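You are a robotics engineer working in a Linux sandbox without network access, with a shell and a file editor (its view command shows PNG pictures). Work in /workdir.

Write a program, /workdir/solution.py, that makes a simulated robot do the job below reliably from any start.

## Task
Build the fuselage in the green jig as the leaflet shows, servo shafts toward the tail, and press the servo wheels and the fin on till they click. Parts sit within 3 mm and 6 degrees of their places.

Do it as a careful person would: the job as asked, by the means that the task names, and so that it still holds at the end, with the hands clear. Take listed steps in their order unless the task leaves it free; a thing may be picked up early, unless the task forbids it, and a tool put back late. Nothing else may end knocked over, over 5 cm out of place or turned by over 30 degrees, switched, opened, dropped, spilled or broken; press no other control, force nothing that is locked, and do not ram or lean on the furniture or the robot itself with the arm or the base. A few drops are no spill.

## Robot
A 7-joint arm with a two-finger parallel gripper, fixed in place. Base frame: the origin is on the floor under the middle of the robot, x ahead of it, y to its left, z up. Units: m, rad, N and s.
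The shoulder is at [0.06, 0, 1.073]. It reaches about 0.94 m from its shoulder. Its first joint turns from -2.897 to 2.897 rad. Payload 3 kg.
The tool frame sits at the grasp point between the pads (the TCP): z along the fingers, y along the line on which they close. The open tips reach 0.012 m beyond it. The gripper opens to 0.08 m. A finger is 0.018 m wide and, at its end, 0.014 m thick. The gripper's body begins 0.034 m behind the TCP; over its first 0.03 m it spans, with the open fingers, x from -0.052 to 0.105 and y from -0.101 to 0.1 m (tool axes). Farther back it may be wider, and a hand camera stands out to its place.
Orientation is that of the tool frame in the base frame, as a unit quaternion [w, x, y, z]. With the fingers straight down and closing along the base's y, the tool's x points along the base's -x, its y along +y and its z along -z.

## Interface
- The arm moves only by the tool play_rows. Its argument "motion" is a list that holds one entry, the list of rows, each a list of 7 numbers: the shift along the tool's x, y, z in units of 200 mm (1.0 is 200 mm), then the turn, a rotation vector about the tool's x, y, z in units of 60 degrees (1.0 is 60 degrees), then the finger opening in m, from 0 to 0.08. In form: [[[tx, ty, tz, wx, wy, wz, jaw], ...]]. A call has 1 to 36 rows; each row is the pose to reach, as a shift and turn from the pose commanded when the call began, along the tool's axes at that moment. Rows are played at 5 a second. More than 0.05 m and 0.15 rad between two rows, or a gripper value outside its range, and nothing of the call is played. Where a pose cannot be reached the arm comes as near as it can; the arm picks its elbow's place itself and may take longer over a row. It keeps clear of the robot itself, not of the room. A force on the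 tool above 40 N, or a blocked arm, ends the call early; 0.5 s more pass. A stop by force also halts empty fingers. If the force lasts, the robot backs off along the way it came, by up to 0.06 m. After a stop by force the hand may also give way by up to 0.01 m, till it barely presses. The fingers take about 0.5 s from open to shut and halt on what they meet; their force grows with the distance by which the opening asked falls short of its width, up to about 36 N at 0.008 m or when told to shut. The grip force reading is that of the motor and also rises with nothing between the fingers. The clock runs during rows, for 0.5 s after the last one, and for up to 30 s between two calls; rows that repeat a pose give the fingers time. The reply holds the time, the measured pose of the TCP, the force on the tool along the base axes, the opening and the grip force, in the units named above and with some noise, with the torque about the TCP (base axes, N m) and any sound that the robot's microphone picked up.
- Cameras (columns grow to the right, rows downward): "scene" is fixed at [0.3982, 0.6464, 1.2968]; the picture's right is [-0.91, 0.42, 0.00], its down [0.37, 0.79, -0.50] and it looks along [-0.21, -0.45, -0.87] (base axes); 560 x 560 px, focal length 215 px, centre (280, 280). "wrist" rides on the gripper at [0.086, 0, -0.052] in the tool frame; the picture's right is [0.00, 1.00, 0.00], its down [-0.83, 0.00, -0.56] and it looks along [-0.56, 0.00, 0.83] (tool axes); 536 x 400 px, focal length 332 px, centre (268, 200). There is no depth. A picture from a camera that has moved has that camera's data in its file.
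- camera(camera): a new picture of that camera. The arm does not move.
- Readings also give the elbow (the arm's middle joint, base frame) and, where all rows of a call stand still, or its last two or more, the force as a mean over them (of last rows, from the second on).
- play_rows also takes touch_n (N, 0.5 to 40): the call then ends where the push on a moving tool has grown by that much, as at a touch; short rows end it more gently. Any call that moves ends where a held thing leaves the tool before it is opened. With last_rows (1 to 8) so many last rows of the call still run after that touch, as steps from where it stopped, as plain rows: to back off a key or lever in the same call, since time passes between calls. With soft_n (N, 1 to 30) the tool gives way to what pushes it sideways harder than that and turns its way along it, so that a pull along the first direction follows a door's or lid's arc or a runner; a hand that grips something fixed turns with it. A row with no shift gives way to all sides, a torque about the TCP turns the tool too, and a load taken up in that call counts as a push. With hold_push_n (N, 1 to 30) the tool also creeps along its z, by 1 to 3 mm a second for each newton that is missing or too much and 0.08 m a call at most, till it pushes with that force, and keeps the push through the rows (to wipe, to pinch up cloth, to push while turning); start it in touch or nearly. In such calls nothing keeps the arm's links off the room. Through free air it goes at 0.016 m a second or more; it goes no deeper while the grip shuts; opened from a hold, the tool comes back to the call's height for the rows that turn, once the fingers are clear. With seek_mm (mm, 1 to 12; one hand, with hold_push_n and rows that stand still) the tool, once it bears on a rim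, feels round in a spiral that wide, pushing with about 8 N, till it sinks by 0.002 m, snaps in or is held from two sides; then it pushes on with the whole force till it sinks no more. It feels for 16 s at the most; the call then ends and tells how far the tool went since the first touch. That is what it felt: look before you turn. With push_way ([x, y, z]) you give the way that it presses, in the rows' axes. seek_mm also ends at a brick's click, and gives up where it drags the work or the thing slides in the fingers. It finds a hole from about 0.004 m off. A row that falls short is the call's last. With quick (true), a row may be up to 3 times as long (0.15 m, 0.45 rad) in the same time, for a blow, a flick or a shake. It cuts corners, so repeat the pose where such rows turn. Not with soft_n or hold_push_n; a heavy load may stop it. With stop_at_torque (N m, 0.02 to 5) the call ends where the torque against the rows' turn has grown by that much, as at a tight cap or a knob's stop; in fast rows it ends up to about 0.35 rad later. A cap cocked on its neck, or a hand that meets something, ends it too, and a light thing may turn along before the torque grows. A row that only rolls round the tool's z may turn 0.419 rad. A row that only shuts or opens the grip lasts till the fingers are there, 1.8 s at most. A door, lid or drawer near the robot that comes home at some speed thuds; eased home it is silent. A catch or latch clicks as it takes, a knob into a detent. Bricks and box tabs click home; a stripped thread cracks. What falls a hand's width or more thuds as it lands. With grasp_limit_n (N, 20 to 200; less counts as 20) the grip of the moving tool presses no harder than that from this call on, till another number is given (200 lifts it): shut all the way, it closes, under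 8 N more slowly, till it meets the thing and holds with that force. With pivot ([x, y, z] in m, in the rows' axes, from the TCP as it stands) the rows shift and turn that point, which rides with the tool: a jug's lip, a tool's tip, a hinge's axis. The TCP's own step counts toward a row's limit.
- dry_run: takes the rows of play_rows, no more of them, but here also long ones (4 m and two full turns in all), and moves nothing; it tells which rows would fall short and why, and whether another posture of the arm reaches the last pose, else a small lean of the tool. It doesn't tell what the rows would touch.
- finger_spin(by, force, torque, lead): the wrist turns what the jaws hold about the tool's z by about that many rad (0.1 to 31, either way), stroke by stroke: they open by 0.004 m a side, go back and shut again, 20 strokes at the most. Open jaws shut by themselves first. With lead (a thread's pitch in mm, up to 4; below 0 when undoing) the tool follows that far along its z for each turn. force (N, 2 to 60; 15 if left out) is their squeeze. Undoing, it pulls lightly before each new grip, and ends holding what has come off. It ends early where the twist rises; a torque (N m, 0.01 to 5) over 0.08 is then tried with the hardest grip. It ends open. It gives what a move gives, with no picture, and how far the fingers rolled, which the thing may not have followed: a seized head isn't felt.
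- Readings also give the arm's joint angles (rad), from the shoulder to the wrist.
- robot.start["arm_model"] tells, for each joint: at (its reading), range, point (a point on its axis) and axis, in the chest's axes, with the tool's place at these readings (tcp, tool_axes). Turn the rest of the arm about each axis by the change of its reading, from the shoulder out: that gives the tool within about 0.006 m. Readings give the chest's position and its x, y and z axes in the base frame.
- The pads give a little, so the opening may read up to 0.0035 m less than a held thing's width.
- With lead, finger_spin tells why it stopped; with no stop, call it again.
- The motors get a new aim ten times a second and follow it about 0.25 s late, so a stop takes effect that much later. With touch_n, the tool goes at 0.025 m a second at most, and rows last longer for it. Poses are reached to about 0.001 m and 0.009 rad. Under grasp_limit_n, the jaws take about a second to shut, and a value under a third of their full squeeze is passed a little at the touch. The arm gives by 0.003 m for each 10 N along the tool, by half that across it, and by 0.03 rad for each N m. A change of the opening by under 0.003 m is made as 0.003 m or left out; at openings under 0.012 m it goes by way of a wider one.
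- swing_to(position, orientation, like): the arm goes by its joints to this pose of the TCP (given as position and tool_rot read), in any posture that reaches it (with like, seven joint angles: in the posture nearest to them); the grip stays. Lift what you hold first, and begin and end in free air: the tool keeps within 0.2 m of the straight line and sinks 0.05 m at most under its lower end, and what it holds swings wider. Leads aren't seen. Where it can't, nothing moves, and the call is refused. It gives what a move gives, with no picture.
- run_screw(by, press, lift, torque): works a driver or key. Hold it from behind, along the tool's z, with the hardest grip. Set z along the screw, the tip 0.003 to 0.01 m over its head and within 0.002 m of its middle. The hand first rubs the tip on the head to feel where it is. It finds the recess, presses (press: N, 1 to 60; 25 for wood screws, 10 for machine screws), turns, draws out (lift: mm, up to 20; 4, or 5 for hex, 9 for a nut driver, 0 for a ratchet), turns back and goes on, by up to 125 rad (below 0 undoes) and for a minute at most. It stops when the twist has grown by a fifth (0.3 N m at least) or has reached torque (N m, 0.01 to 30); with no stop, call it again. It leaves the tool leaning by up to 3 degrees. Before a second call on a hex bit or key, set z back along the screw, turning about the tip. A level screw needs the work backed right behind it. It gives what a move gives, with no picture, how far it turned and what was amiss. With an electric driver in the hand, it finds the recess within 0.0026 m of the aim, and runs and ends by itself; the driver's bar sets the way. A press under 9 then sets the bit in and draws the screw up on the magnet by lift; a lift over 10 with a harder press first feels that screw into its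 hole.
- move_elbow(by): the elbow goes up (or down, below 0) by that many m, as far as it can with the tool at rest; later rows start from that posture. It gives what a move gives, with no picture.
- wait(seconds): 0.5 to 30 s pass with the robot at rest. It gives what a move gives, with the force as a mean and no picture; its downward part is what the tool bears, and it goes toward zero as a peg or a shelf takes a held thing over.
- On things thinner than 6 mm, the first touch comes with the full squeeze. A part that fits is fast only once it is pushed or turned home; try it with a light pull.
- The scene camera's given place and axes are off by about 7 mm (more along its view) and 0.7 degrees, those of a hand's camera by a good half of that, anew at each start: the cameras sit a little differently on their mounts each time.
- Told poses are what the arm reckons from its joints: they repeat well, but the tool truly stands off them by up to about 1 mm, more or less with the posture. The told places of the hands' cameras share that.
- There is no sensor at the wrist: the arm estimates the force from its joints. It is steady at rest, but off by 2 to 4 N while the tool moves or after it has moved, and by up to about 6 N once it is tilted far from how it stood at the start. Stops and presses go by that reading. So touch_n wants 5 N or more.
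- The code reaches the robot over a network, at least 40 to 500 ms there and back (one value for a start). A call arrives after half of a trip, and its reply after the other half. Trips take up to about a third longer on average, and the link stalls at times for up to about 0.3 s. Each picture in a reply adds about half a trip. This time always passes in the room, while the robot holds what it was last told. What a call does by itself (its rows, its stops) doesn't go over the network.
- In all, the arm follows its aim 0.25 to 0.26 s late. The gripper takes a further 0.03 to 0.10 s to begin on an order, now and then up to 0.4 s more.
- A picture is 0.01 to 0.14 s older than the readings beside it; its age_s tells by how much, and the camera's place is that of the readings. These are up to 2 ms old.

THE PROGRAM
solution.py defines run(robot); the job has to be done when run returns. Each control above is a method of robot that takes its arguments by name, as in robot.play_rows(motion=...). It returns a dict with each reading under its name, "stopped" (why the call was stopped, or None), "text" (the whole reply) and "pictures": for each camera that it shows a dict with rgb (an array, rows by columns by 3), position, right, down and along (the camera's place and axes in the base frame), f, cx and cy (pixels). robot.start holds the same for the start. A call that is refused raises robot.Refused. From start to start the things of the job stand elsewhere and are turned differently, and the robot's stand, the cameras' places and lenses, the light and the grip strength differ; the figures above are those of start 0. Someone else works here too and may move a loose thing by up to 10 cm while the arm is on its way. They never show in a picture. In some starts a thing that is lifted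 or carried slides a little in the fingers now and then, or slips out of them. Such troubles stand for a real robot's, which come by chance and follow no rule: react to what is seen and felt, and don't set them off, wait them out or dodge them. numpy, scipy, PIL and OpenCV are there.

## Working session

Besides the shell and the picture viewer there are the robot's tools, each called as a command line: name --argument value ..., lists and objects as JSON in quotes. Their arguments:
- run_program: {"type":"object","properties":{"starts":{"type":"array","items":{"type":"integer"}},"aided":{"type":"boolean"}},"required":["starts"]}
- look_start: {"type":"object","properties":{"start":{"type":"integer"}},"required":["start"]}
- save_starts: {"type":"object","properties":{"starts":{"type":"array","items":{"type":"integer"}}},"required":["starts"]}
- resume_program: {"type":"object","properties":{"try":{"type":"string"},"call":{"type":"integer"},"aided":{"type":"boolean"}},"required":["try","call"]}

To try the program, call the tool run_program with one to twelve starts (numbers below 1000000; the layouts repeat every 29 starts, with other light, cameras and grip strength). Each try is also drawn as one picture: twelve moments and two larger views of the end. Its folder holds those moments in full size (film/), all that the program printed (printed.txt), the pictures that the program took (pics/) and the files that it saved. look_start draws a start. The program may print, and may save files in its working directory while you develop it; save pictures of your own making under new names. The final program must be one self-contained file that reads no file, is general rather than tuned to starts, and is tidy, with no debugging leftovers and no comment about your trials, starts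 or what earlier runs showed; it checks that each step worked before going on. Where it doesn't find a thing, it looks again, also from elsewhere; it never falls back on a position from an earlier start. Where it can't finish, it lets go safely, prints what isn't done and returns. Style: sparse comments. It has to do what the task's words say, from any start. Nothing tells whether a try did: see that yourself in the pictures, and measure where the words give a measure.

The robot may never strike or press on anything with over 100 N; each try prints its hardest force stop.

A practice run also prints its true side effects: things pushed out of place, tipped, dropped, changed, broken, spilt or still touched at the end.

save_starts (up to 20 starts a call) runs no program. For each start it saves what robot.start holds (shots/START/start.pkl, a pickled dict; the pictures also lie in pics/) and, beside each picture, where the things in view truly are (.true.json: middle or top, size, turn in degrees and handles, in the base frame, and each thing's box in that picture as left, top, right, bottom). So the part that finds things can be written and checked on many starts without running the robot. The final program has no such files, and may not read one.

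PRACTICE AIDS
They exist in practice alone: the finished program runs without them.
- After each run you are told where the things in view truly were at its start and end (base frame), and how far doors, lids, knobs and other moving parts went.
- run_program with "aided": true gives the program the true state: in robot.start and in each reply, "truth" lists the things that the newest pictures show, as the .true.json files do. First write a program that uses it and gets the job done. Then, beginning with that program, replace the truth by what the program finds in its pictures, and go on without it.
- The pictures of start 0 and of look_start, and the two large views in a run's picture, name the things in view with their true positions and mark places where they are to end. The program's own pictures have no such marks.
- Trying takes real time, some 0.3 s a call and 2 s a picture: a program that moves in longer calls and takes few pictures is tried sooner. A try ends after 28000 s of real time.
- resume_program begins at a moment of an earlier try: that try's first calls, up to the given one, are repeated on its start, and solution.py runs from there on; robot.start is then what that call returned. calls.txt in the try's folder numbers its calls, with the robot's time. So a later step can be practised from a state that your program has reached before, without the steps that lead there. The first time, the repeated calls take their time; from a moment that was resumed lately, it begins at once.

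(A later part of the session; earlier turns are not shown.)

```bash
cd /workdir && cat src/c_edges.py src/c_search.py
```

```text
# ---------------------------------------------------------------- pictures

class View:
    """A picture, the pose of its camera, and the bodies of the hand that show in it."""

    def __init__(self, picture, camera, hand=()):
        self.rgb = np.asarray(picture['rgb'])
        self.f = picture['f']
        self.centre = np.array([picture['cx'], picture['cy']]) - 0.5
        self.size = np.array(self.rgb.shape[1::-1])
        self.camera = camera
        self.hand = list(hand)
        self.smooth = cv2.GaussianBlur(self.rgb.astype(np.float32), (0, 0), 0.6)

    def project(self, points):
        c = (points - self.camera[:3, 3]) @ self.camera[:3, :3]
        return c[..., :2] / np.maximum(c[..., 2:], 1e-3) * self.f + self.centre

    def rays(self, pixels):
        flat = (np.asarray(pixels, float) - self.centre) / self.f
        return np.concatenate([flat, np.ones_like(flat[..., :1])], -1) @ self.camera[:3, :3].T

    def at_height(self, pixels, z):
        rays, eye = self.rays(pixels), self.camera[:3, 3]
        return eye + rays * (z - eye[2]) / np.minimum(rays[..., 2:], -1e-3)

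    def inside(self, pixels, border=3):
        return ((pixels > border) & (pixels < self.size - 1 - border)).all(-1)

    def visible(self, points, bodies, slack=0.4):
        """Which points are in the picture and not behind one of the (shape, pose) bodies."""
        pixels = self.project(points)
        shown = self.inside(pixels)
        for shape, T in [(s, self.camera @ T) for s, T in self.hand] + list(bodies):
            back = inv(T)
            eye, local = apply(back, self.camera[:3, 3]), apply(back, points)
            for prism in shape.prisms:
                outline = self.project(apply(T, prism.corners))
                near = shown & ((pixels >= outline.min(0)) & (pixels <= outline.max(0))).all(1)
                if near.any():
                    shown[near] = ~prism.hides(local[near], eye, slack)
        return shown


def sample(image, pixels):
    flat = pixels.reshape(len(pixels), -1, 2).astype(np.float32)
    values = cv2.remap(image, flat, None, cv2.INTER_LINEAR, borderMode=cv2.BORDER_REPLICATE)
    return values.reshape(pixels.shape[:-1] + image.shape[2:])


def contours(shape, eye, creases=True):
    """The edge samples that face an eye: indices, points, and whether they are on the rim."""
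    sight = unit(eye - shape.points)
    d1, d2 = (shape.n1 * sight).sum(1), (shape.n2 * sight).sum(1)
    rim = (d1 > 0) != (d2 > 0)
    crease = (d1 > 0.08) & (d2 > 0.08) & (shape.bend < 0.87) & creases
    index = np.flatnonzero(rim | crease)
    rim, radius = rim[index], shape.radius[index, None]
    both = (shape.n1 + shape.n2)[index] / (1 + shape.bend[index, None])
    out = unit(np.cross(shape.tangent[index], sight[index]))
    out *= np.where((out * both).sum(1) < 0, -1, 1)[:, None]
    points = shape.points[index] + radius * (np.where(rim[:, None], out, unit(both)) - both)
    return index, points, out, rim


class Trace:
    """Where a body's edges should be in a view, and the steps in colour found near them."""

    def __init__(self, view, shape, T, others=(), most=700):
        self.view = view
        index, points, out, rim = contours(shape, apply(inv(T), view.camera[:3, 3]))
        placed = apply(T, points)
        pixels = view.project(placed)
        along = view.project(placed + shape.tangent[index] @ T[:3, :3].T * 0.1) - pixels
        keep = view.inside(pixels) & (np.linalg.norm(along, axis=1) * 10 * shape.length[index] > 1.5)
        self.stride = 1 + int(keep.sum() // (2 * most))
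        keep &= np.arange(len(keep)) % self.stride == 0
        keep[keep] = view.visible(placed[keep], [(shape, T), *others])
        self.index, self.points, self.rim = index[keep], points[keep], rim[keep]
        self.pixels, self.along = pixels[keep], unit(along[keep])
        self.normal = self.along @ np.array([[0, -1], [1, 0]])
        outward = view.project(placed[keep] + out[keep] @ T[:3, :3].T * 0.1) - self.pixels
        self.normal *= np.where((self.normal * outward).sum(1) < 0, -1, 1)[:, None]
        self.paint = shape.paint[self.index]
        self.weight = np.minimum(shape.share[self.index], 1) * np.where(self.rim, 1, 0.5)

    def __len__(self):
        return len(self.index)

    def search(self, reach, peaks=4):
        """Finds the clearest steps in colour across each edge sample."""
        offsets = np.arange(-reach - 1.5, reach + 1.6, 0.5)
        line = self.pixels[:, None] + offsets[:, None] * self.normal[:, None]
        left, mid, right = (sample(self.view.smooth, line + s * self.along[:, None]) for s in (-1.3, 0, 1.3))
        colour = (left + mid + right) / 3
        slope = np.linalg.norm(colour[:, 2:] - colour[:, :-2], axis=2)
        sideways = np.linalg.norm(left - right, axis=2)[:, 2:-2] / 2.6
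        a, b, c = slope[:, :-2], slope[:, 1:-1], slope[:, 2:]
        contrast = b / (colour[:, 2:-2].mean(2) + 25)
        strength = contrast ** 2 / (contrast ** 2 + 0.09 ** 2) * b ** 2 / (b ** 2 + 6 * sideways ** 2 + 4)
        strength *= (b > a) & (b >= c) & self.view.inside(line[:, 2:-2], 1)
        place = offsets[2:-2] + 0.25 * (a - c) / np.minimum(a + c - 2 * b, -1e-6)
        best = np.argsort(-strength * (1 + contrast) / (1 + (offsets[2:-2] / reach) ** 2), axis=1)[:, :peaks]
        self.found = np.clip(np.take_along_axis(place, best, 1), -reach - 1, reach + 1)
        self.strength = np.take_along_axis(strength, best, 1)

    def match(self, T, spread):
        """Per sample: the distance to the likeliest step, and how much it counts."""
        moved = ((self.view.project(apply(T, self.points)) - self.pixels) * self.normal).sum(1)
        gaps = self.found - moved[:, None]
        likely = self.strength * np.exp(-0.5 * (gaps / spread) ** 2)
        total = likely.sum(1)
        self.fit = likely.max(1)
        return (likely * gaps).sum(1) / (total + 1e-9), self.weight * total / (total + 0.25)

    def jacobian(self, T):
        """Pixels across each edge for a step of the body along its own axes."""
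        to_camera = inv(self.view.camera) @ T
        c = apply(to_camera, self.points)
        depth = c[:, 2:]
        gain = np.c_[self.normal, -(self.normal * c[:, :2] / depth).sum(1)] * self.view.f / depth
        gain = gain @ to_camera[:3, :3]
        return np.c_[gain, np.cross(self.points, gain)]


class Fit:
    """A body's pose, refined till its edges lie on those in the views."""

    def __init__(self, shape, guess, views, others=(), prior=None, reaches=(8, 4, 2.5), start=None):
        prior = stiffness(10, 10) if prior is None else prior
        self.pose = T = guess if start is None else start
        self.score, self.samples, self.information = 0.0, 0.0, np.zeros((6, 6))
        for reach in reaches:
            self.traces = [t for t in (Trace(v, shape, T, others) for v in views) if len(t) > 3]
            if not self.traces:
                return
            for trace in self.traces:
                trace.search(reach)
            for spread in np.geomspace(reach / 2, max(reach / 5, 0.6), 6):
                H, g = np.zeros((6, 6)), np.zeros(6)
                for trace in self.traces:
                    gap, weight = trace.match(T, spread)
                    J = trace.jacobian(T)
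                    weighted = J.T * weight / (0.5 + spread) ** 2
                    H += weighted @ J
                    g += weighted @ gap
                T = nudged(T, np.linalg.solve(H + prior, 1.3 * g + prior @ difference(T, guess)))
        for trace in self.traces:
            trace.match(T, 0.9)
        self.pose, self.information = T, H
        self.samples = sum(t.weight.sum() for t in self.traces)
        self.score = sum(t.weight @ t.fit for t in self.traces) / self.samples


# ---------------------------------------------------------------- looking for parts

# log of red over green, of blue over green, and of brightness, all against the table's
PAINTS = {'table': (0, 0, 0), 'paper': (0.02, -0.05, 0), 'green': (-0.24, -0.16, -0.55), 'floor': (0.14, -0.27, 0),
          'rack': (0.29, -0.4, -0.9), 'wood': (0.18, -0.3, -0.5), 'ply': (0.37, -0.53, -0.7),
          'dowel': (0.3, -0.5, -0.4), 'black': (0, 0.01, -1.35), 'grey': (-0.02, 0.02, -0.7),
          'white': (0.04, -0.03, -0.2), 'red': (1.2, -0.13, -0.85), 'navy': (-0.2, 0.3, -1.4),
          'blue': (-0.19, 0.53, -1.1), 'yellow': (0.23, -1.3, -0.8), 'burnt': (0.38, -0.33, -1.3)}
LABELS = {paint: k for k, paint in enumerate([*PAINTS, 'beyond', 'hand'])}
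RANDOM = np.random.default_rng(0)


class Clues:
    """A view at half size, compared with the bodies that are known to be in it."""

    def __init__(self, view, bodies):
        self.view = view
        small = cv2.resize(view.smooth, None, fx=0.5, fy=0.5, interpolation=cv2.INTER_AREA)
        self.labels = np.full(small.shape[:2], LABELS['beyond'], np.uint8)
        self.outlines = np.zeros_like(self.labels)
        self.add([(TABLE, np.eye(4)), (FIXTURES, np.eye(4)), *bodies])
        logs = np.log(small + 6)
        light = logs.mean(2)
        known = self.labels < len(PAINTS)
        expected = np.array([*PAINTS.values(), (0, 0, 0), (0, 0, 0)], np.float32)[self.labels]
        tones = np.dstack([logs[..., 0] - logs[..., 1], logs[..., 2] - logs[..., 1], light])
        plain = np.isin(self.labels, [LABELS[p] for p in ('table', 'green', 'floor')]) & (small.max(2) < 250)
        self.tones = tones - np.median((tones - expected)[plain if plain.sum() > 300 else ...].reshape(-1, 3), 0)
        self.noise = 0.9 / np.exp(light)
        shade = np.where(known, self.tones[..., 2] - expected[..., 2], -0.2)
        window = int(view.f * 22 / max(view.camera[2, 3], 100)) * 2 + 1
        self.tones[..., 2] -= (cv2.medianBlur(np.clip(shade * 50 + 170, 0, 255).astype(np.uint8), window) - 170.0) / 50
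        dx, dy = (cv2.Sobel(np.log(view.smooth + 20), -1, *way) / 8 for way in ((1, 0), (0, 1)))
        slant = np.dstack([(dy * dy - dx * dx).sum(2), -2 * (dx * dy).sum(2)])
        slant /= (np.linalg.norm(slant, axis=2) + 0.07 ** 2)[..., None]
        self.slant = cv2.resize(slant, None, fx=0.5, fy=0.5, interpolation=cv2.INTER_AREA)

    def add(self, bodies):
        view = self.view
        prisms = [(apply(T, p.corners)[:, 2].max(), p, T) for shape, T in bodies for p in shape.prisms]
        fingers = [(1e3, p, view.camera @ T) for shape, T in view.hand for p in shape.prisms]
        for _, prism, T in sorted(prisms, key=lambda entry: entry[0]) + fingers:
            faces = self.faces(prism, T)
            cv2.fillPoly(self.outlines, faces[:len(prism.rings)], 0, shift=2)
            for face in faces[len(prism.rings):]:
                cv2.fillPoly(self.labels, [face], LABELS[prism.side_paint], shift=2)
            cv2.fillPoly(self.labels, faces[:len(prism.rings)], LABELS[prism.paint], shift=2)
            cv2.polylines(self.outlines, faces, True, 1, 2, shift=2)
        self.maps = {}

    def faces(self, prism, T):
        """The rings of the near end, then the near sides, in quarters of the small picture's pixels."""
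        to_camera = inv(self.view.camera) @ T
        eye = inv(to_camera)[:3, 3] @ prism.axes
        near = prism.hi if eye[2] > prism.lo else prism.lo
        ends = [[prism.lift(corner, w) for corner in (prism.a, prism.b)] for w in (prism.lo, prism.hi)]
        sides = np.stack([*ends[0], *ends[1][::-1]], 1)[((eye[:2] - prism.a) * prism.normal).sum(1) > 0]
        polygons = [apply(to_camera, face) for face in [*(prism.lift(ring, near) for ring in prism.rings), *sides]]
        return [((c[:, :2] / c[:, 2:] * self.view.f + self.view.centre - 0.5) * 2).astype(np.int32)
                for c in map(in_front, polygons)]

    def density(self, paint):
        tone = np.array(PAINTS[paint], np.float32)
        depth = np.linalg.norm(tone[:2])
        u, v = tone[:2] / depth if depth else (1, 0)
        a, b, light = (self.tones - tone).transpose(2, 0, 1)
        gloss = 0.3 if paint in ('red', 'navy', 'blue', 'yellow') else 0.13
        base = 0.012 if paint == 'table' else 0.02
        spreads = (base + gloss * depth + self.noise, base + gloss * depth / 4 + self.noise,
                   0.16 if paint == 'table' else 0.25 if paint in ('rack', 'green', 'floor', 'paper') else 0.4)
        misfit = sum((x / s) ** 2 for x, s in zip((a * u + b * v, b * u - a * v, light), spreads))
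        return (1 + misfit / 6) ** -4.5 / (15 * spreads[0] * spreads[1] * spreads[2])

    def evidence(self, paint):
        """From -1 to 1: how much better the paint explains each pixel than what is known to be there."""
        if 'known' not in self.maps:
            known = np.zeros(self.labels.shape, np.float32)
            for name, label in LABELS.items():
                there = cv2.dilate((self.labels == label).astype(np.uint8), np.ones((3, 3), np.uint8))
                if name in PAINTS and there.any():
                    known = np.maximum(known, self.density(name) * there)
            self.maps['known'] = known
        if paint not in self.maps:
            own, known = self.density(paint), self.maps['known']
            trust = np.ones(len(LABELS), np.float32)
            trust[[LABELS['paper'], LABELS['beyond'], LABELS['hand']]] = 0.5, 0.3, 0
            self.maps[paint] = (own - known - 0.1) / (own + known + 0.2) * trust[self.labels]
        return self.maps[paint]

    def layers(self, paints, blur):
        """The paints' evidence and the unexplained edges, blurred by some mm, with an empty border."""
        fresh = np.where(self.labels == LABELS['hand'], 0, 1 - 0.6 * self.outlines)[..., None].astype(np.float32)
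        stack = np.dstack([*(self.evidence(p) for p in paints), self.slant * fresh])
        sigma = max(0.5, blur * self.view.f / 2 / max(self.view.camera[2, 3], 100))
        stack = cv2.GaussianBlur(stack, (0, 0), sigma)
        stack[..., -2:] *= 0.7 + 1.2 * sigma
        return np.pad(stack, ((1, 1), (1, 1), (0, 0)))


def in_front(polygon, near=20):
    """A polygon in a camera's axes, cut off where it comes too near."""
    ahead = polygon[:, 2] > near
    if ahead.all():
        return polygon
    kept = []
    for a, b in zip(polygon, np.roll(polygon, -1, 0)):
        kept += [a] if a[2] > near else []
        kept += [a + (b - a) * (near - a[2]) / (b[2] - a[2])] if (a[2] > near) != (b[2] > near) else []
    return np.array(kept or [(-1e3, 0, near)])


class Scorer:
    """Rates many poses of a shape at once by a few of its surface and edge points."""

    def __init__(self, shape, clues, blur, count):
        paints = sorted(set(shape.skin_paint))
        skin = RANDOM.choice(len(shape.skin), count)
        share = shape.share * np.where(shape.bend < 0.87, 1, 0.15)
        edge = RANDOM.choice(len(shape.points), count, p=share / share.sum())
        self.points = np.c_[np.vstack([shape.skin[skin], shape.points[edge]]), np.ones(2 * count)].T.astype(np.float32)
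        normals = np.vstack([shape.skin_normal[skin], shape.n1[edge], shape.n2[edge]])
        feet = np.vstack([shape.skin[skin], shape.points[edge], shape.points[edge]])
        self.planes = np.c_[normals, -(normals * feet).sum(1)].T.astype(np.float32)
        self.tangent = shape.tangent[edge].T.astype(np.float32)
        self.sharp = (shape.bend[edge] < 0.87) * np.float32(0.4)
        self.paint = np.searchsorted(paints, shape.skin_paint[skin])
        self.layers = [(c.view, c.layers(paints, blur)) for c in clues]
        self.middle, self.count = shape.middle, count

    def __call__(self, poses):
        total, views, n = np.zeros(len(poses)), np.zeros(len(poses)), self.count
        middles = place_all(poses, self.middle[None])[:, 0]
        for view, layers in self.layers:
            shown = np.flatnonzero(view.inside(view.project(middles), -40))
            to_camera = (inv(view.camera) @ poses[shown])[:, :3].astype(np.float32)
            x, y, z = (to_camera @ self.points).transpose(1, 0, 2)
            z = np.maximum(z, 20)
            x, y = x / z, y / z
            rows, columns, depth = layers.shape
            cell = (np.clip(y * (view.f / 2) + (view.centre[1] + 2.5) / 2, 0, rows - 1).astype(np.int32) * columns
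                    + np.clip(x * (view.f / 2) + (view.centre[0] + 2.5) / 2, 0, columns - 1).astype(np.int32)) * depth
            eye = -np.einsum('nij,ni->nj', to_camera[..., :3], to_camera[..., 3])
            facing = (eye @ self.planes[:3] + self.planes[3]) / np.linalg.norm(eye - self.middle, axis=1)[:, None]
            flat = layers.ravel()
            colour = flat[cell[:, :n] + self.paint]
            tx, ty, tz = (to_camera[..., :3] @ self.tangent).transpose(1, 0, 2)
            tx, ty = tx - x[:, n:] * tz, ty - y[:, n:] * tz
            slant = ((tx * tx - ty * ty) * flat[cell[:, n:] + depth - 2]
                     + 2 * tx * ty * flat[cell[:, n:] + depth - 1]) / (np.hypot(tx, ty) + 1e-6)
            one, other = facing[:, n:2 * n] > 0, facing[:, 2 * n:] > 0
            total[shown] += (4 * (colour * np.maximum(facing[:, :n], 0)).mean(1)
                             + 2.5 * (slant * ((one != other) + (one & other) * self.sharp)).mean(1))
            views[shown] += (colour != 0).mean(1)
        return total / (views + 0.7)


def proposals(shape, clues, count):
    """Random resting poses that put the shape over pixels of its own paint."""
    names, areas = np.unique(shape.skin_paint, return_counts=True)
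    paint = names[areas.argmax()]
    odds = [(np.maximum(cv2.blur(c.evidence(paint), (2, 2)) - 0.3, 0) + 0.01 * (1 - c.outlines) * (c.labels == 0)
             * np.linalg.norm(c.slant, axis=2) ** 2 + 1e-6).ravel() * (c.labels.ravel() < len(PAINTS)) for c in clues]
    source = RANDOM.choice(len(clues), count, p=unit(np.sqrt([float(o.sum()) + 1e-9 for o in odds])) ** 2)
    faces = np.array([(0, 0, 0)] * 9 + [(1, 0, 0), (-1, 0, 0)] * 2 + [(0, 1, 0), (0, -1, 0), (2, 0, 0)]) * math.pi / 2
    lean = RANDOM.normal(size=(count, 3)) * (0.4, 0.4, 0) * RANDOM.choice([0, 0, 0.3, 1], (count, 1))
    axes = (Rotation.from_rotvec(RANDOM.uniform(0, 2 * math.pi, (count, 1)) * EZ) * Rotation.from_rotvec(lean)
            * Rotation.from_rotvec(RANDOM.choice(faces, count))).as_matrix()
    poses = np.tile(np.eye(4), (count, 1, 1))
    poses[:, :3, :3] = axes
    rest = np.where(RANDOM.random(count) < 0.85, RANDOM.choice([0, 0, 4, 4, 8, 16], count), RANDOM.uniform(0, 80, count))
    poses[:, 2, 3] = rest - (axes[:, 2] @ shape.corners.T).min(1)
    spots = np.einsum('nij,nj->ni', axes, RANDOM.choice(shape.skin[shape.skin_paint == paint], count))
    for k, (clue, chance) in enumerate(zip(clues, odds)):
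        mine = source == k
        cells = np.searchsorted(np.cumsum(chance, dtype=float), RANDOM.random(mine.sum()) * chance.sum(dtype=float))
        pixels = np.c_[cells % clue.labels.shape[1], cells // clue.labels.shape[1]] * 2 + 0.5
        heights = (poses[mine, 2, 3] + spots[mine, 2])[:, None]
        poses[mine, :2, 3] = (clue.view.at_height(pixels, heights) - spots[mine])[:, :2]
    middles = place_all(poses, shape.middle[None])[:, 0, :2]
    return poses[((middles > TABLE.low[:2]) & (middles < TABLE.high[:2])).all(1)]


def climb(shape, poses, clues, level=False):
    """Improves the best of many poses by ever smaller random steps, and returns the few that lead."""
    half = (shape.high - shape.low) / 2
    arms = np.sqrt((half ** 2).sum() - half ** 2) + 4
    pace = min(6.0, 2.5 + half.max() / 20)
    scorer = Scorer(shape, clues, 0.6 * pace, 48)
    scores = scorer(poses)
    for k, (kept, tries, size) in enumerate([(120, 10, 1), (60, 14, 1), (36, 20, 0.8), (24, 24, 0.6), (16, 30, 0.45),
                                             (12, 36, 0.3), (8, 40, 0.2), (8, 40, 0.15)]):
        if k == 3:
            scorer = Scorer(shape, clues, 1.0, 150)
        poses = poses[np.argsort(-scores)[:kept]]
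        steps = RANDOM.normal(size=(len(poses), tries, 6)) * (RANDOM.random((len(poses), tries, 6)) < 0.5) * pace * size
        steps[:, 0] = 0
        steps = steps.reshape(-1, 6)
        children = np.repeat(poses, tries, 0)
        middles = place_all(children, shape.middle[None])[:, 0] + steps[:, :3] * (1, 1, 0.6 * (not level))
        if level:
            children[:, :3, :3] = Rotation.from_rotvec(steps[:, 5:] / arms[2] * EZ).as_matrix() @ children[:, :3, :3]
        else:
            children[:, :3, :3] = children[:, :3, :3] @ Rotation.from_rotvec(steps[:, 3:] / arms).as_matrix()
        children[:, :3, 3] = middles - children[:, :3, :3] @ shape.middle
        scores = scorer(children).reshape(-1, tries)
        poses, scores = children[np.arange(len(poses)) * tries + scores.argmax(1)], scores.max(1)
    order = np.argsort(-scores)
    return poses[order], scores[order]


CUBE_TURNS = [pose(axes=R) for R in Rotation.create_group('O').as_matrix()]


def agreement(shape, T, clues, others):
    """From -1 to 1: how well the colours in the views go with the shape at this pose."""
    picks = np.arange(0, len(shape.skin), 1 + len(shape.skin) // 500)
    points, normals, paints = apply(T, shape.skin[picks]), shape.skin_normal[picks] @ T[:3, :3].T, shape.skin_paint[picks]
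    total, area = 0.0, 1.0
    for clue in clues:
        facing = (unit(clue.view.camera[:3, 3] - points) * normals).sum(1)
        shown = facing > 0.25
        shown[shown] = clue.view.visible(points[shown], [(shape, T), *others])
        for paint in set(paints[shown]):
            mine = shown & (paints == paint)
            total += facing[mine] @ sample(clue.evidence(paint), clue.view.project(points[mine]) / 2 - 0.25)
            area += facing[mine].sum()
    return total / area


def best_views(clues, shape, T, count=4):
    """The views that show most of a body, and from nearest."""
    points = apply(T, shape.skin[::1 + len(shape.skin) // 40])

    def worth(clue):
        return clue.view.visible(points, []).mean() ** 2 / np.linalg.norm(clue.view.camera[:3, 3] - points.mean(0))

    return sorted([c for c in clues if worth(c) > 0], key=worth)[-count:]


class Sighting:
    """A pose of a shape, fitted to the views and rated by its edges and colours."""

    def __init__(self, shape, guess, clues, others, prior=None, reaches=(5, 3, 2.5)):
        fit = Fit(shape, guess, [c.view for c in clues], others, prior, reaches)
        self.pose, self.prior, self.edges = fit.pose, prior, fit.score
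        self.colours = agreement(shape, fit.pose, clues, others)
        self.quality = self.rank = self.edges + 0.4 * self.colours
        self.found = self.quality > 0.42


def tool_prior(hold, mm, degrees):
    """How well a body's pose is known, given in the axes of the frame that holds it."""
    carry = adjoint(hold)
    return carry.T @ stiffness(mm, degrees) @ carry


def levelled(shape, T):
    """The pose turned about the shape's middle so that it lies on its nearest face."""
    k = np.abs(T[2, :3]).argmax()
    up = T[:3, k] * np.sign(T[2, k])
    middle = apply(T, shape.middle)
    return pose(middle, rotation(unit(np.cross(up, EZ)) * math.acos(min(up[2], 1)))) @ shift(*-middle) @ T


def rested(shape, T, room):
    """The pose lying flat on what is under it, or None where that is not level ground."""
    T = levelled(shape, T)
    points = apply(T, shape.cloud)
    bottom = points[:, 2].min()
    ground = room.height(points[points[:, 2] < bottom + 0.5], 2)
    level = np.median(ground)
    return shift(z=level - bottom) @ T if abs(level - bottom) < 9 and (np.abs(ground - level) < 0.3).mean() > 0.55 else None


def settle(shape, guesses, clues, others, room):
    """The best sighting near one of the guesses. Lying flat and being upright count in its favour."""
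    sightings = []
    for guess in guesses:
        near = best_views(clues, shape, guess, 5)
        free = Sighting(shape, guess, near, others, stiffness(3, 8))
        lowest = apply(free.pose, shape.corners)[:, 2].min()
        free.rank = free.quality + 0.03 * min(lowest + 1.5, 0)
        sightings.append(free)
        flat = rested(shape, free.pose, room) if (shape.high - shape.low).max() < 90 else None
        if flat is not None:
            prior = tool_prior(pose(axes=flat[:3, :3]), (3, 3, 0.12), (0.25, 0.25, 8))
            sightings.append(Sighting(shape, flat, near, others, prior, (8, 4, 2.5)))
            sightings[-1].rank = sightings[-1].quality + 0.07
    return max(sightings, key=lambda s: s.rank + 0.03 * s.pose[2, 2])


def search(shape, clues, others, room, hints=()):
    """The best sighting of a shape anywhere in the views."""
    poses, _ = climb(shape, np.array([*proposals(shape, clues, 5000), *hints] or [np.eye(4)]), clues)
    about = [shift(*shape.middle) @ R @ shift(*-shape.middle) for R in CUBE_TURNS]
    near = best_views(clues, shape, poses[0], 5)
    turned = np.array([poses[0] @ R for R in about])
    upright, _ = climb(shape, turned[turned[:, 2, 2] > 0.5], near)
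    turned, _ = climb(shape, turned, near)
    leaders = []
    for T in [*hints, *turned[:3], upright[0], *poses[:3]]:
        if all(max(apart(T, other)) > 3 for other in leaders):
            leaders.append(T)
    return settle(shape, leaders, clues, others, room)
```

```bash
cd /workdir && cat src/d_jig.py src/e_arm.py src/f_parts.py
```

```text
# ---------------------------------------------------------------- finding the jig

TABLE_HEIGHT = 740.0


def spot_jig(views):
    """The jig's rough pose in the base frame and how well its colours match, from 0 to 1."""
    cell, half = 6, 170
    axis = np.arange(-half, half + 1) * cell
    ground = np.dstack([*np.meshgrid(axis, axis), np.full((len(axis),) * 2, TABLE_HEIGHT + 14)])
    tones, seen = np.zeros(ground.shape[:2] + (2,), np.float32), np.zeros(ground.shape[:2], np.float32)
    for view in views:
        pixels = view.project(ground)
        r, g, b = sample(view.smooth, pixels).transpose(2, 0, 1)
        tone = np.dstack([(g - r) / (g + r + 25) / 0.13, (r - b) / (r + b + 25) / 0.18])
        tones += np.clip(tone, 0, 1) * view.inside(pixels)[..., None]
        seen += view.inside(pixels)
    tones /= np.maximum(seen, 1)[..., None]
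    x, y = np.meshgrid(axis[half - 80:half + 81] + 235, axis[half - 80:half + 81])

    def within(x0, x1, y0, y1):
        return ((x > x0) & (x < x1) & (y > y0) & (y < y1)).astype(np.float32)

    plate, floor, board = within(-30, 500, -52, 52), within(4, 266, -28, 28), within(535, 665, -185, 150)
    green = plate - floor - 0.6 * (within(-60, 530, -80, 80) - plate + floor)
    warm = 0.6 * floor - 0.3 * (plate - floor) + 0.2 * (board - within(400, 530, 55, 200))
    best = (-1, None)
    for yaw in np.arange(0, 360, 2.5):
        spin = cv2.getRotationMatrix2D((80, 80), -yaw, 1)
        match = sum(cv2.filter2D(np.ascontiguousarray(tones[..., k]), -1, cv2.warpAffine(mask, spin, mask.shape))
                    for k, mask in enumerate((green, warm)))
        if match.max() > best[0]:
            best = match.max(), pose(ground.reshape(-1, 3)[match.argmax()]) @ turn(EZ, yaw) @ shift(-235, 0, -14)
    return best[1], best[0] / (green.clip(0).sum() + warm.clip(0).sum())


def calibrate(shots, jig_pose, mount, hand):
    """Solves for the jig's pose and the camera's seat on the hand from (tool pose, picture) shots."""
    def views_with(step):
        back, seat = inv(nudged(jig_pose, step[:6])), nudged(mount, step[6:])
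        return [back @ tool @ seat for tool, _ in shots]

    def misfits(step):
        parts = [root @ difference(seen, inv(camera)) for (seen, root), camera in zip(found, views_with(step))]
        damped = [part / (1 + part @ part / 12) ** 0.25 for part in parts]
        return np.concatenate([*damped, step * np.sqrt(np.diag(stiffness(20, 3)))[[*range(6)] * 2]])

    step = np.zeros(12)
    for reaches in ((22, 12, 6), (10, 5, 3), (4, 2.5)):
        found, scores = [], []
        for (_, picture), camera in zip(shots, views_with(step)):
            view = View(picture, camera, hand)
            fit = Fit(FIXTURES, np.eye(4), [view], prior=camera_prior(camera, reaches[0] / 2, reaches[0] / 15),
                      reaches=reaches)
            spread = np.linalg.inv(fit.information + 1e-6 * np.eye(6)) + np.linalg.inv(camera_prior(camera, 0.5, 0.08))
            found.append((inv(camera) @ fit.pose, np.linalg.cholesky(np.linalg.inv(spread)).T))
            scores.append(fit.score)
        step = least_squares(misfits, step, x_scale=[1, 1, 1, 0.003, 0.003, 0.003] * 2).x
    return nudged(jig_pose, step[:6]), nudged(mount, step[6:]), np.median(scores)


def camera_prior(camera, mm, degrees):
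    """How well the fixtures' pose is known when the camera's is known this well."""
    return tool_prior(inv(camera), mm, degrees)


# ---------------------------------------------------------------- the arm

class Trouble(Exception):
    """A step did not work; the caller looks again and retries."""


class Kinematics:
    """The arm's joints, for choosing poses that it reaches with ease."""

    def __init__(self, start):
        model = start['arm_model']
        chest = pose(np.array(start['chest position']) * 1000, np.array(start['chest axes']).T)
        self.rest = np.array(model['at'])
        self.limits = np.array(model['range']).T
        self.point = apply(chest, np.array(model['point']) * 1000)
        self.axis = unit(np.array(model['axis']) @ chest[:3, :3].T)
        self.tool = chest @ pose(np.array(model['tcp']) * 1000, np.array(model['tool_axes']).T)

    def forward(self, q):
        """Tool poses and Jacobians (m, rad) for rows of joint angles."""
        R, p = np.tile(np.eye(3), (len(q), 1, 1)), np.zeros((len(q), 3))
        axes, points = [], []
        for axis, point, angle in zip(self.axis, self.point, (q - self.rest).T):
            axes.append(R @ axis)
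            points.append(R @ point + p)
            R = R @ Rotation.from_rotvec(angle[:, None] * axis).as_matrix()
            p = points[-1] - R @ point
        T = np.tile(np.eye(4), (len(q), 1, 1))
        T[:, :3, :3], T[:, :3, 3] = R @ self.tool[:3, :3], R @ self.tool[:3, 3] + p
        axes, levers = np.stack(axes, 1), T[:, None, :3, 3] - np.stack(points, 1)
        return T, np.concatenate([np.cross(axes, levers / 1000), axes], 2).transpose(0, 2, 1)

    def solve(self, goals):
        """Elbow-up joint angles for each pose, and how strained they are (inf: out of reach)."""
        goals = np.array(goals)
        wrist = goals[:, :3, 3] - 200 * goals[:, :3, 2] - self.point[0]
        q = np.tile([0, 0.3, 0, 1.9, 0, 0.9, 0], (len(goals), 1))
        q[:, 0] = np.arctan2(wrist[:, 1], wrist[:, 0])
        middle = self.limits[:, 6].mean()
        roll = q[:, 0] - np.arctan2(-goals[:, 0, 1], goals[:, 1, 1])
        q[:, 6] = (roll - middle + math.pi) % (2 * math.pi) - math.pi + middle
        for step in range(24):
            T, J = self.forward(q)
            twist = Rotation.from_matrix(goals[:, :3, :3] @ T[:, :3, :3].transpose(0, 2, 1)).as_rotvec()
            error = np.c_[(goals[:, :3, 3] - T[:, :3, 3]) / 1000, twist]
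            inverse = J.transpose(0, 2, 1) @ np.linalg.inv(J @ J.transpose(0, 2, 1) + 3e-4 * np.eye(6))
            ease = -q * np.array([0, 0, 0.5, 0, 0.15, 0, 0]) * (step < 18)
            change = ease + (inverse @ (error[..., None] - J @ ease[..., None]))[..., 0]
            q += change / np.maximum(1, np.abs(change).max(1, keepdims=True) / 0.5)
            q[:, 3] = np.maximum(q[:, 3], 0.55)
        room = np.minimum(q - self.limits[0], self.limits[1] - q).min(1)
        strain = (4 * np.maximum(0.3 - room, 0) + 2 * np.maximum(1.0 - q[:, 3], 0)
                  + 2 * np.maximum(0.3 - q[:, 5], 0) + 0.5 * np.maximum(np.abs(q[:, 4]) - 0.7, 0))
        reached = (np.abs(error[:, :3]).max(1) < 0.001) & (np.abs(twist).max(1) < 0.004) & (room > 0.05)
        return q, np.where(reached, strain, np.inf)


class Arm:
    """The robot's controls, in mm and with poses in the base frame."""

    def __init__(self, robot):
        self.robot = robot
        self.kinematics = Kinematics(robot.start)
        self.read(robot.start)
        self.jaw = min(self.width, 80.0)

    def read(self, reply):
        w, x, y, z = reply['tool_rot']
        self.pose = pose(np.array(reply['position']) * 1000, Rotation.from_quat([x, y, z, w]).as_matrix())
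        self.joints = np.array(reply['joint angles'])
        self.force = np.array(reply['wrist_force'])
        self.width = reply['width'] * 1000
        self.stopped = reply['stopped']
        self.text = reply['text']

    def rows(self, poses):
        steps = [difference(self.pose, T) for T in poses]
        return [[*map(float, s[:3] / 200), *map(float, s[3:] / (60 * DEG)), self.jaw / 1000] for s in steps]

    def play(self, poses, **options):
        self.read(self.robot.play_rows(motion=[self.rows(poses)], **options))

    def reaches(self, poses):
        picks = np.unique(np.linspace(0, len(poses) - 1, 30).round().astype(int))
        try:
            return 'would fall short' not in self.robot.dry_run(motion=[self.rows([poses[i] for i in picks])])['text']
        except self.robot.Refused:
            return False

    def follow(self, path, pace=40, **options):
        """Moves through the poses, with up to pace mm a row. Tells whether nothing stopped it."""
        path = list(path)
        while path:
            rows, here = [], self.pose
            while path and len(rows) < 34 and apart(self.pose, here)[1] < 140:
                step = difference(here, path[0])
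                n = math.ceil(max(np.linalg.norm(step[:3]) / pace, np.linalg.norm(step[3:]) / min(0.13, pace / 200), 1e-6))
                here = nudged(here, step / n)
                rows.append(here)
                if n == 1:
                    path.pop(0)
            self.play(rows + rows[-1:] * (not options), **options)
            if self.stopped:
                return False
        return True

    def set_jaw(self, mm, **options):
        self.jaw = float(np.clip(mm, 0, 80))
        self.play([self.pose] * 3, **options)

    def rest(self, seconds=0.5):
        self.read(self.robot.wait(seconds=seconds))

    def swing(self, goal, joints):
        x, y, z, w = map(float, Rotation.from_matrix(goal[:3, :3]).as_quat())
        self.read(self.robot.swing_to(position=list(map(float, goal[:3, 3] / 1000)), orientation=[w, x, y, z],
                                      like=list(map(float, joints))))

    def picture(self, camera='wrist'):
        return self.robot.camera(camera=camera)['pictures'][camera]


def camera_pose(picture):
    axes = np.array([picture['right'], picture['down'], picture['along']]).T
    return pose(np.array(picture['position']) * 1000, Rotation.from_matrix(axes).as_matrix())


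# ---------------------------------------------------------------- the hand

DOWN = pose(axes=np.diag([1.0, -1.0, -1.0]))
TIP = 12.0


def finger(sign):
    pad = rect(0, 14, -9, 10.5)
    shank = [(9, -9), (14, -9), (26, -25), (26, -37), (13, -37), (13, -20)]
    return Shape([Prism('hand', 'x', -9.5, 9.5, np.multiply(pad, (sign, 1))),
                  Prism('hand', 'x', -10.5, 10.5, np.multiply(shank, (sign, 1)))], 8)


FINGERS = {sign: finger(sign) for sign in (-1, 1)}
PALM = Shape([box('hand', -24, 24, -102, 102, -70, -35), box('hand', -33, 33, -103, 103, -105, -70),
              box('hand', -53, -24, -19, 19, -75, -43), box('hand', 72, 100, -17, 17, -85, -44),
              box('hand', 24, 111, -17, 17, -100, -57), post('hand', 0, 0, 55, -140, -105, 10),
              post('hand', 0, 0, 95, -260, -140, 12)], 9)
FINGER_SKIN = Shape([box('hand', -9, 9, 0, 14, -9, TIP), box('hand', -10, 10, 6, 20, -17, -9),
                     box('hand', -10.5, 10.5, 10, 26, -35, -17)], 3).cloud


def finger_points(jaw):
    one = FINGER_SKIN + (0, jaw / 2, 0)
    return np.vstack([one, one * (1, -1, 1)])


class Room:
    """Heights of all that stands on the table, for keeping the hand clear of it."""
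    corner, cells = np.array([-300, -330]), (1080, 860)

    def __init__(self, clouds):
        points = np.vstack(clouds)
        heights = np.zeros(self.cells, np.float32)
        np.maximum.at(heights, self.index(points), points[:, 2].astype(np.float32))
        self.widened = {0: heights}

    def index(self, points):
        cell = np.clip((points[..., :2] - self.corner + 0.5).astype(int), 0, np.subtract(self.cells, 1))
        return cell[..., 0], cell[..., 1]

    def height(self, points, margin):
        if margin not in self.widened:
            self.widened[margin] = cv2.dilate(self.widened[0], np.ones((2 * margin + 1,) * 2, np.uint8))
        return self.widened[margin][self.index(points)]

    def gap(self, poses, points, margin, floor=0):
        """Per pose: how far the points stay above all that is within the margin of them."""
        placed = place_all(poses, points)
        return (placed[..., 2] - np.maximum(self.height(placed, margin), floor)).min(1)

    def hidden(self, points, eyes):
        """Per eye: the share of the points that lie behind something."""
        sight = points[:, None, None] + np.linspace(0.04, 0.8, 70)[:, None] * (eyes[:, None] - points[:, None, None])
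        return (sight[..., 2] < self.height(sight, 2)).any(2).mean(0)


# ---------------------------------------------------------------- the parts and their places

PAD = np.array(list(itertools.product(np.linspace(-8.4, 8.4, 13), [0], np.linspace(-8.4, 10.4, 20))))
HALF_TURN = turn(EZ, 180)
FORMERS = ('firewall', 'window former', 'forked former', 'low former')
BOXY = ('battery', 'receiver', 'boom', 'servo')
SEARCH_ORDER = (*FORMERS, 'dowel', 'tailplane', 'fin', 'hatch', 'battery', 'servo', 'side', 'boom', 'servo plate',
                'receiver', 'servo wheel')
RESTS_ON = {'side': FORMERS, 'boom': ('low former',), 'servo plate': ('side',), 'servo': ('servo plate',),
            'servo wheel': ('servo',), 'dowel': ('side',), 'tailplane': ('boom',), 'fin': ('boom',)}


class Grip:
    """A way to hold a part: the tool's pose in the part's frame, and the width between the pads."""

    def __init__(self, tool, width, cost):
        self.tool, self.width, self.cost = tool, width, cost


def out_of_sight(shape, tool):
    """The share of a held shape that lies behind the fingers, where the hand's camera misses it."""
    x, _, z = apply(inv(tool), shape.cloud[::20]).T
    return (x + 2.1 * z < -24).mean()


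def grips(shape, across, width, spots, backs=(0,), pitches=range(-60, 61, 10), cost=0.0):
    """Grips that shut across an axis, aimed at the spots and drawn back from them; much contact is cheap."""
    axes = pose(axes=np.array([np.cross(across, -EZ), across, -EZ]).T)
    tools = np.array([shift(*spot) @ axes @ turn(EY, pitch) @ shift(z=-back)
                      for spot in spots for pitch in pitches for back in backs])
    touching = [shape.contains(place_all(tools, PAD + side * (width / 2 - 0.7) * EY).reshape(-1, 3)) for side in (-1, 1)]
    areas = (touching[0] & touching[1]).reshape(len(tools), -1).sum(1) * 1.39
    wider = shape.contains(place_all(tools, finger_points(width + 1)[::2]).reshape(-1, 3)).reshape(len(tools), -1).any(1)
    areas[wider] = 0
    levers = np.linalg.norm(tools[:, :3, 3] - shape.middle, axis=1)
    return [Grip(tool @ flip, width, cost + 0.6 * math.log(1 + 100 / area) + lever / 80 + out_of_sight(shape, tool @ flip))
            for tool, area, lever in zip(tools, areas, levers) if area > 10 for flip in (np.eye(4), HALF_TURN)]


class Part:
    """One piece of the kit. It goes home along a straight line of the given length."""

    def __init__(self, name, shape, holds, goal, travel, twins=(), home=None, clicks=False, axis=None, faces=()):
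        self.name, self.shape, self.grips, self.goal, self.travel = name, shape, holds, goal, travel
        self.twins = [np.eye(4), *twins]
        self.home, self.clicks, self.axis = home, clicks, axis
        self.faces = [np.eye(4), *faces]
        self.rests_on = RESTS_ON.get(name, ())
        self.size = (shape.high - shape.low).max()
        self.pose, self.prior, self.placed = None, None, False
        self.doubted = np.zeros(3)

    def cloud(self, T=None):
        return apply(self.pose if T is None else T, self.shape.cloud)

    def marks(self, T):
        return self.cloud(T)[::len(self.shape.cloud) // 16]

    def way(self, grip):
        """The direction in which it goes home. A dowel goes sideways, held by its trailing end."""
        if self.axis != 1:
            return -EZ
        return -np.sign(grip.tool[1, 3]) * EY if abs(grip.tool[1, 3]) > 42 else None

    def tidy(self, T):
        """Of the poses that look the same as T, the one that is turned most like the goal."""
        if self.axis is not None:
            axis = T[:3, self.axis]
            x = unit(np.cross(axis, EZ) + 0.03 * np.cross(axis, np.cross(EX, axis)) * (self.axis == 2))
            T = pose(T[:3, 3], np.array([x, axis, np.cross(x, axis)] if self.axis == 1 else [x, np.cross(axis, x), axis]).T)
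        return max((T @ twin for twin in self.twins), key=lambda other: np.trace(other) + 3 * other[2, 2])

    def error(self):
        """How far the part is from its goal, in mm and degrees."""
        distance = np.linalg.norm(apply(self.pose, self.shape.middle) - apply(self.goal, self.shape.middle))
        if self.axis is None:
            return distance, apart(self.goal, self.pose)[1]
        return distance, math.acos(min(self.pose[self.axis, self.axis], 1)) / DEG


def kit():
    """The parts in the leaflet's order."""
    all_round = range(-180, 180, 10)
    on_side, on_end = [turn(EX, 90), turn(EX, -90)], [turn(EY, 90), turn(EY, -90)]
    parts = []
    for name, shape, goal in (('battery', Shape(battery()), shift(45, 0, 35)),
                              ('receiver', Shape(receiver(), 1.5), shift(135, 0, 40))):
        holds = [grip for k in (0, 1) for grip in grips(shape, np.eye(3)[k], 2 * shape.high[k], [(0, 0, 0)],
                                                        range(0, 19, 3), all_round, shape.high[k] / 100)]
        parts.append(Part(name, shape, holds, goal, 9, [HALF_TURN, turn(EX, 180), turn(EY, 180)], faces=on_side + on_end))
    for name, prisms, x, rack in zip(FORMERS, formers(), SLOTS, (97, 321, -15, 209)):
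        shape = Shape(prisms)
        top = shape.high[2]
        holds = grips(shape, EX, 3, [(0, y, z) for y in (-22, 0, 22) for z in (top - 4, top - 8, top - 14, top - 20)],
                      pitches=range(-30, 31, 10))
        holds += grips(shape, EY, 58.4, [(0, 0, top - 8)], (0, 4, 8), cost=3)
        parts.append(Part(name, shape, holds, shift(x, 0, 5), 11, [HALF_TURN], shift(rack, 105, 4) @ turn(EZ, 90)))
    shape = Shape(side())
    holds = grips(shape, EY, 3, [(x, 0, z) for x in (-20, 0, 20) for z in (52, 58)], pitches=range(-30, 31, 10))
    parts += [Part('side', shape, holds, shift(135, y, 16), 25) for y in (31, -31)]
    shape = Shape(boom())
    holds = grips(shape, EY, 10, [(x, 0, 0) for x in range(-130, 100, 15)], (0, 3, 6, 8, 10), range(-40, 41, 10))
    parts.append(Part('boom', shape, holds, shift(330, 0, 43), 18))
    shape = Shape(servo_plate(), 1.5)
    holds = grips(shape, EX, 52, [(0, y, 0) for y in (-12, 0, 12)], (4, 7, 9, 10, 11, 12), range(-30, 31, 5))
    holds += grips(shape, EY, 73, [(0, 0, 0)], (4, 7, 9, 10, 11, 12), range(-30, 31, 5), 1)
    parts.append(Part('servo plate', shape, holds, shift(225, 0, 60.5), 7,
                      [HALF_TURN, turn(EX, 180), turn(EY, 180)]))
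    shape = Shape(servo(), 1.2)
    holds = grips(shape, EX, 22.8, [(0, 0, 5)], (9.7, 11), range(-40, 41, 10))
    holds += grips(shape, EY, 11.8, [(0, 0, 3), (0, 0, -5)], (0, 5, 10, 13), all_round, 0.7)
    holds += grips(shape, EX, 32, [(0, 0, 1)], (0, 3, 6, 9), all_round, 0.7)
    parts += [Part('servo', shape, holds, shift(225, y, 62), 16, faces=on_side) for y in (17, -17)]
    shape = Shape(wheel(), 1.2)
    holds = grips(shape, EX, 21, [(0, 0, 7.2)], (4, 6, 8, 10), range(-50, 51, 10))
    holds = [Grip(turn(EZ, a) @ g.tool, g.width, g.cost) for g in holds for a in range(0, 180, 30)]
    parts += [Part('servo wheel', shape, holds, shift(230.5, y, 74), 4, [turn(EZ, a) for a in range(30, 360, 30)],
                   clicks=True, axis=2) for y in (17, -17)]
    shape = Shape(dowel())
    holds = grips(shape, EX, 6, [(0, y, 0) for y in (-44, 44)], (0, 3), range(-20, 21, 10))
    holds += grips(shape, EX, 6, [(0, y, 0) for y in (-44, 0, 44)], (6, 8.5), range(-20, 21, 10), 0.5)
    parts += [Part('dowel', shape, holds, shift(135 + x, 0, 72), 83, [HALF_TURN], shift(410, y, 19) @ turn(EZ, 90),
                   axis=1) for x, y in zip(DOWEL_HOLES, (-80, -120))]
    shape = Shape(hatch())
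    holds = grips(shape, EY, 34, [(x, 0, 12) for x in (8, 16)], (4, 7, 10), range(-40, 41, 10))
    holds += grips(shape, EY, 65, [(0, 0, 1.5)], (6, 9, 11), range(-40, 41, 10), 1)
    parts.append(Part('hatch', shape, holds, shift(43, 0, 61), 5))
    shape = Shape(tailplane())
    holds = grips(shape, EX, 58, [(0, 0, 0)], (6, 8, 9.5), range(-30, 31, 10))
    parts.append(Part('tailplane', shape, holds, shift(465, 0, 53), 13, [turn(EX, 180)]))
    shape = Shape(fin())
    holds = grips(shape, EY, 4, [(x, 0, z) for x in (8, 15) for z in (53, 60)], pitches=range(-30, 31, 10))
    parts.append(Part('fin', shape, holds, shift(465, 0, 55), 9, clicks=True))
    return parts
```

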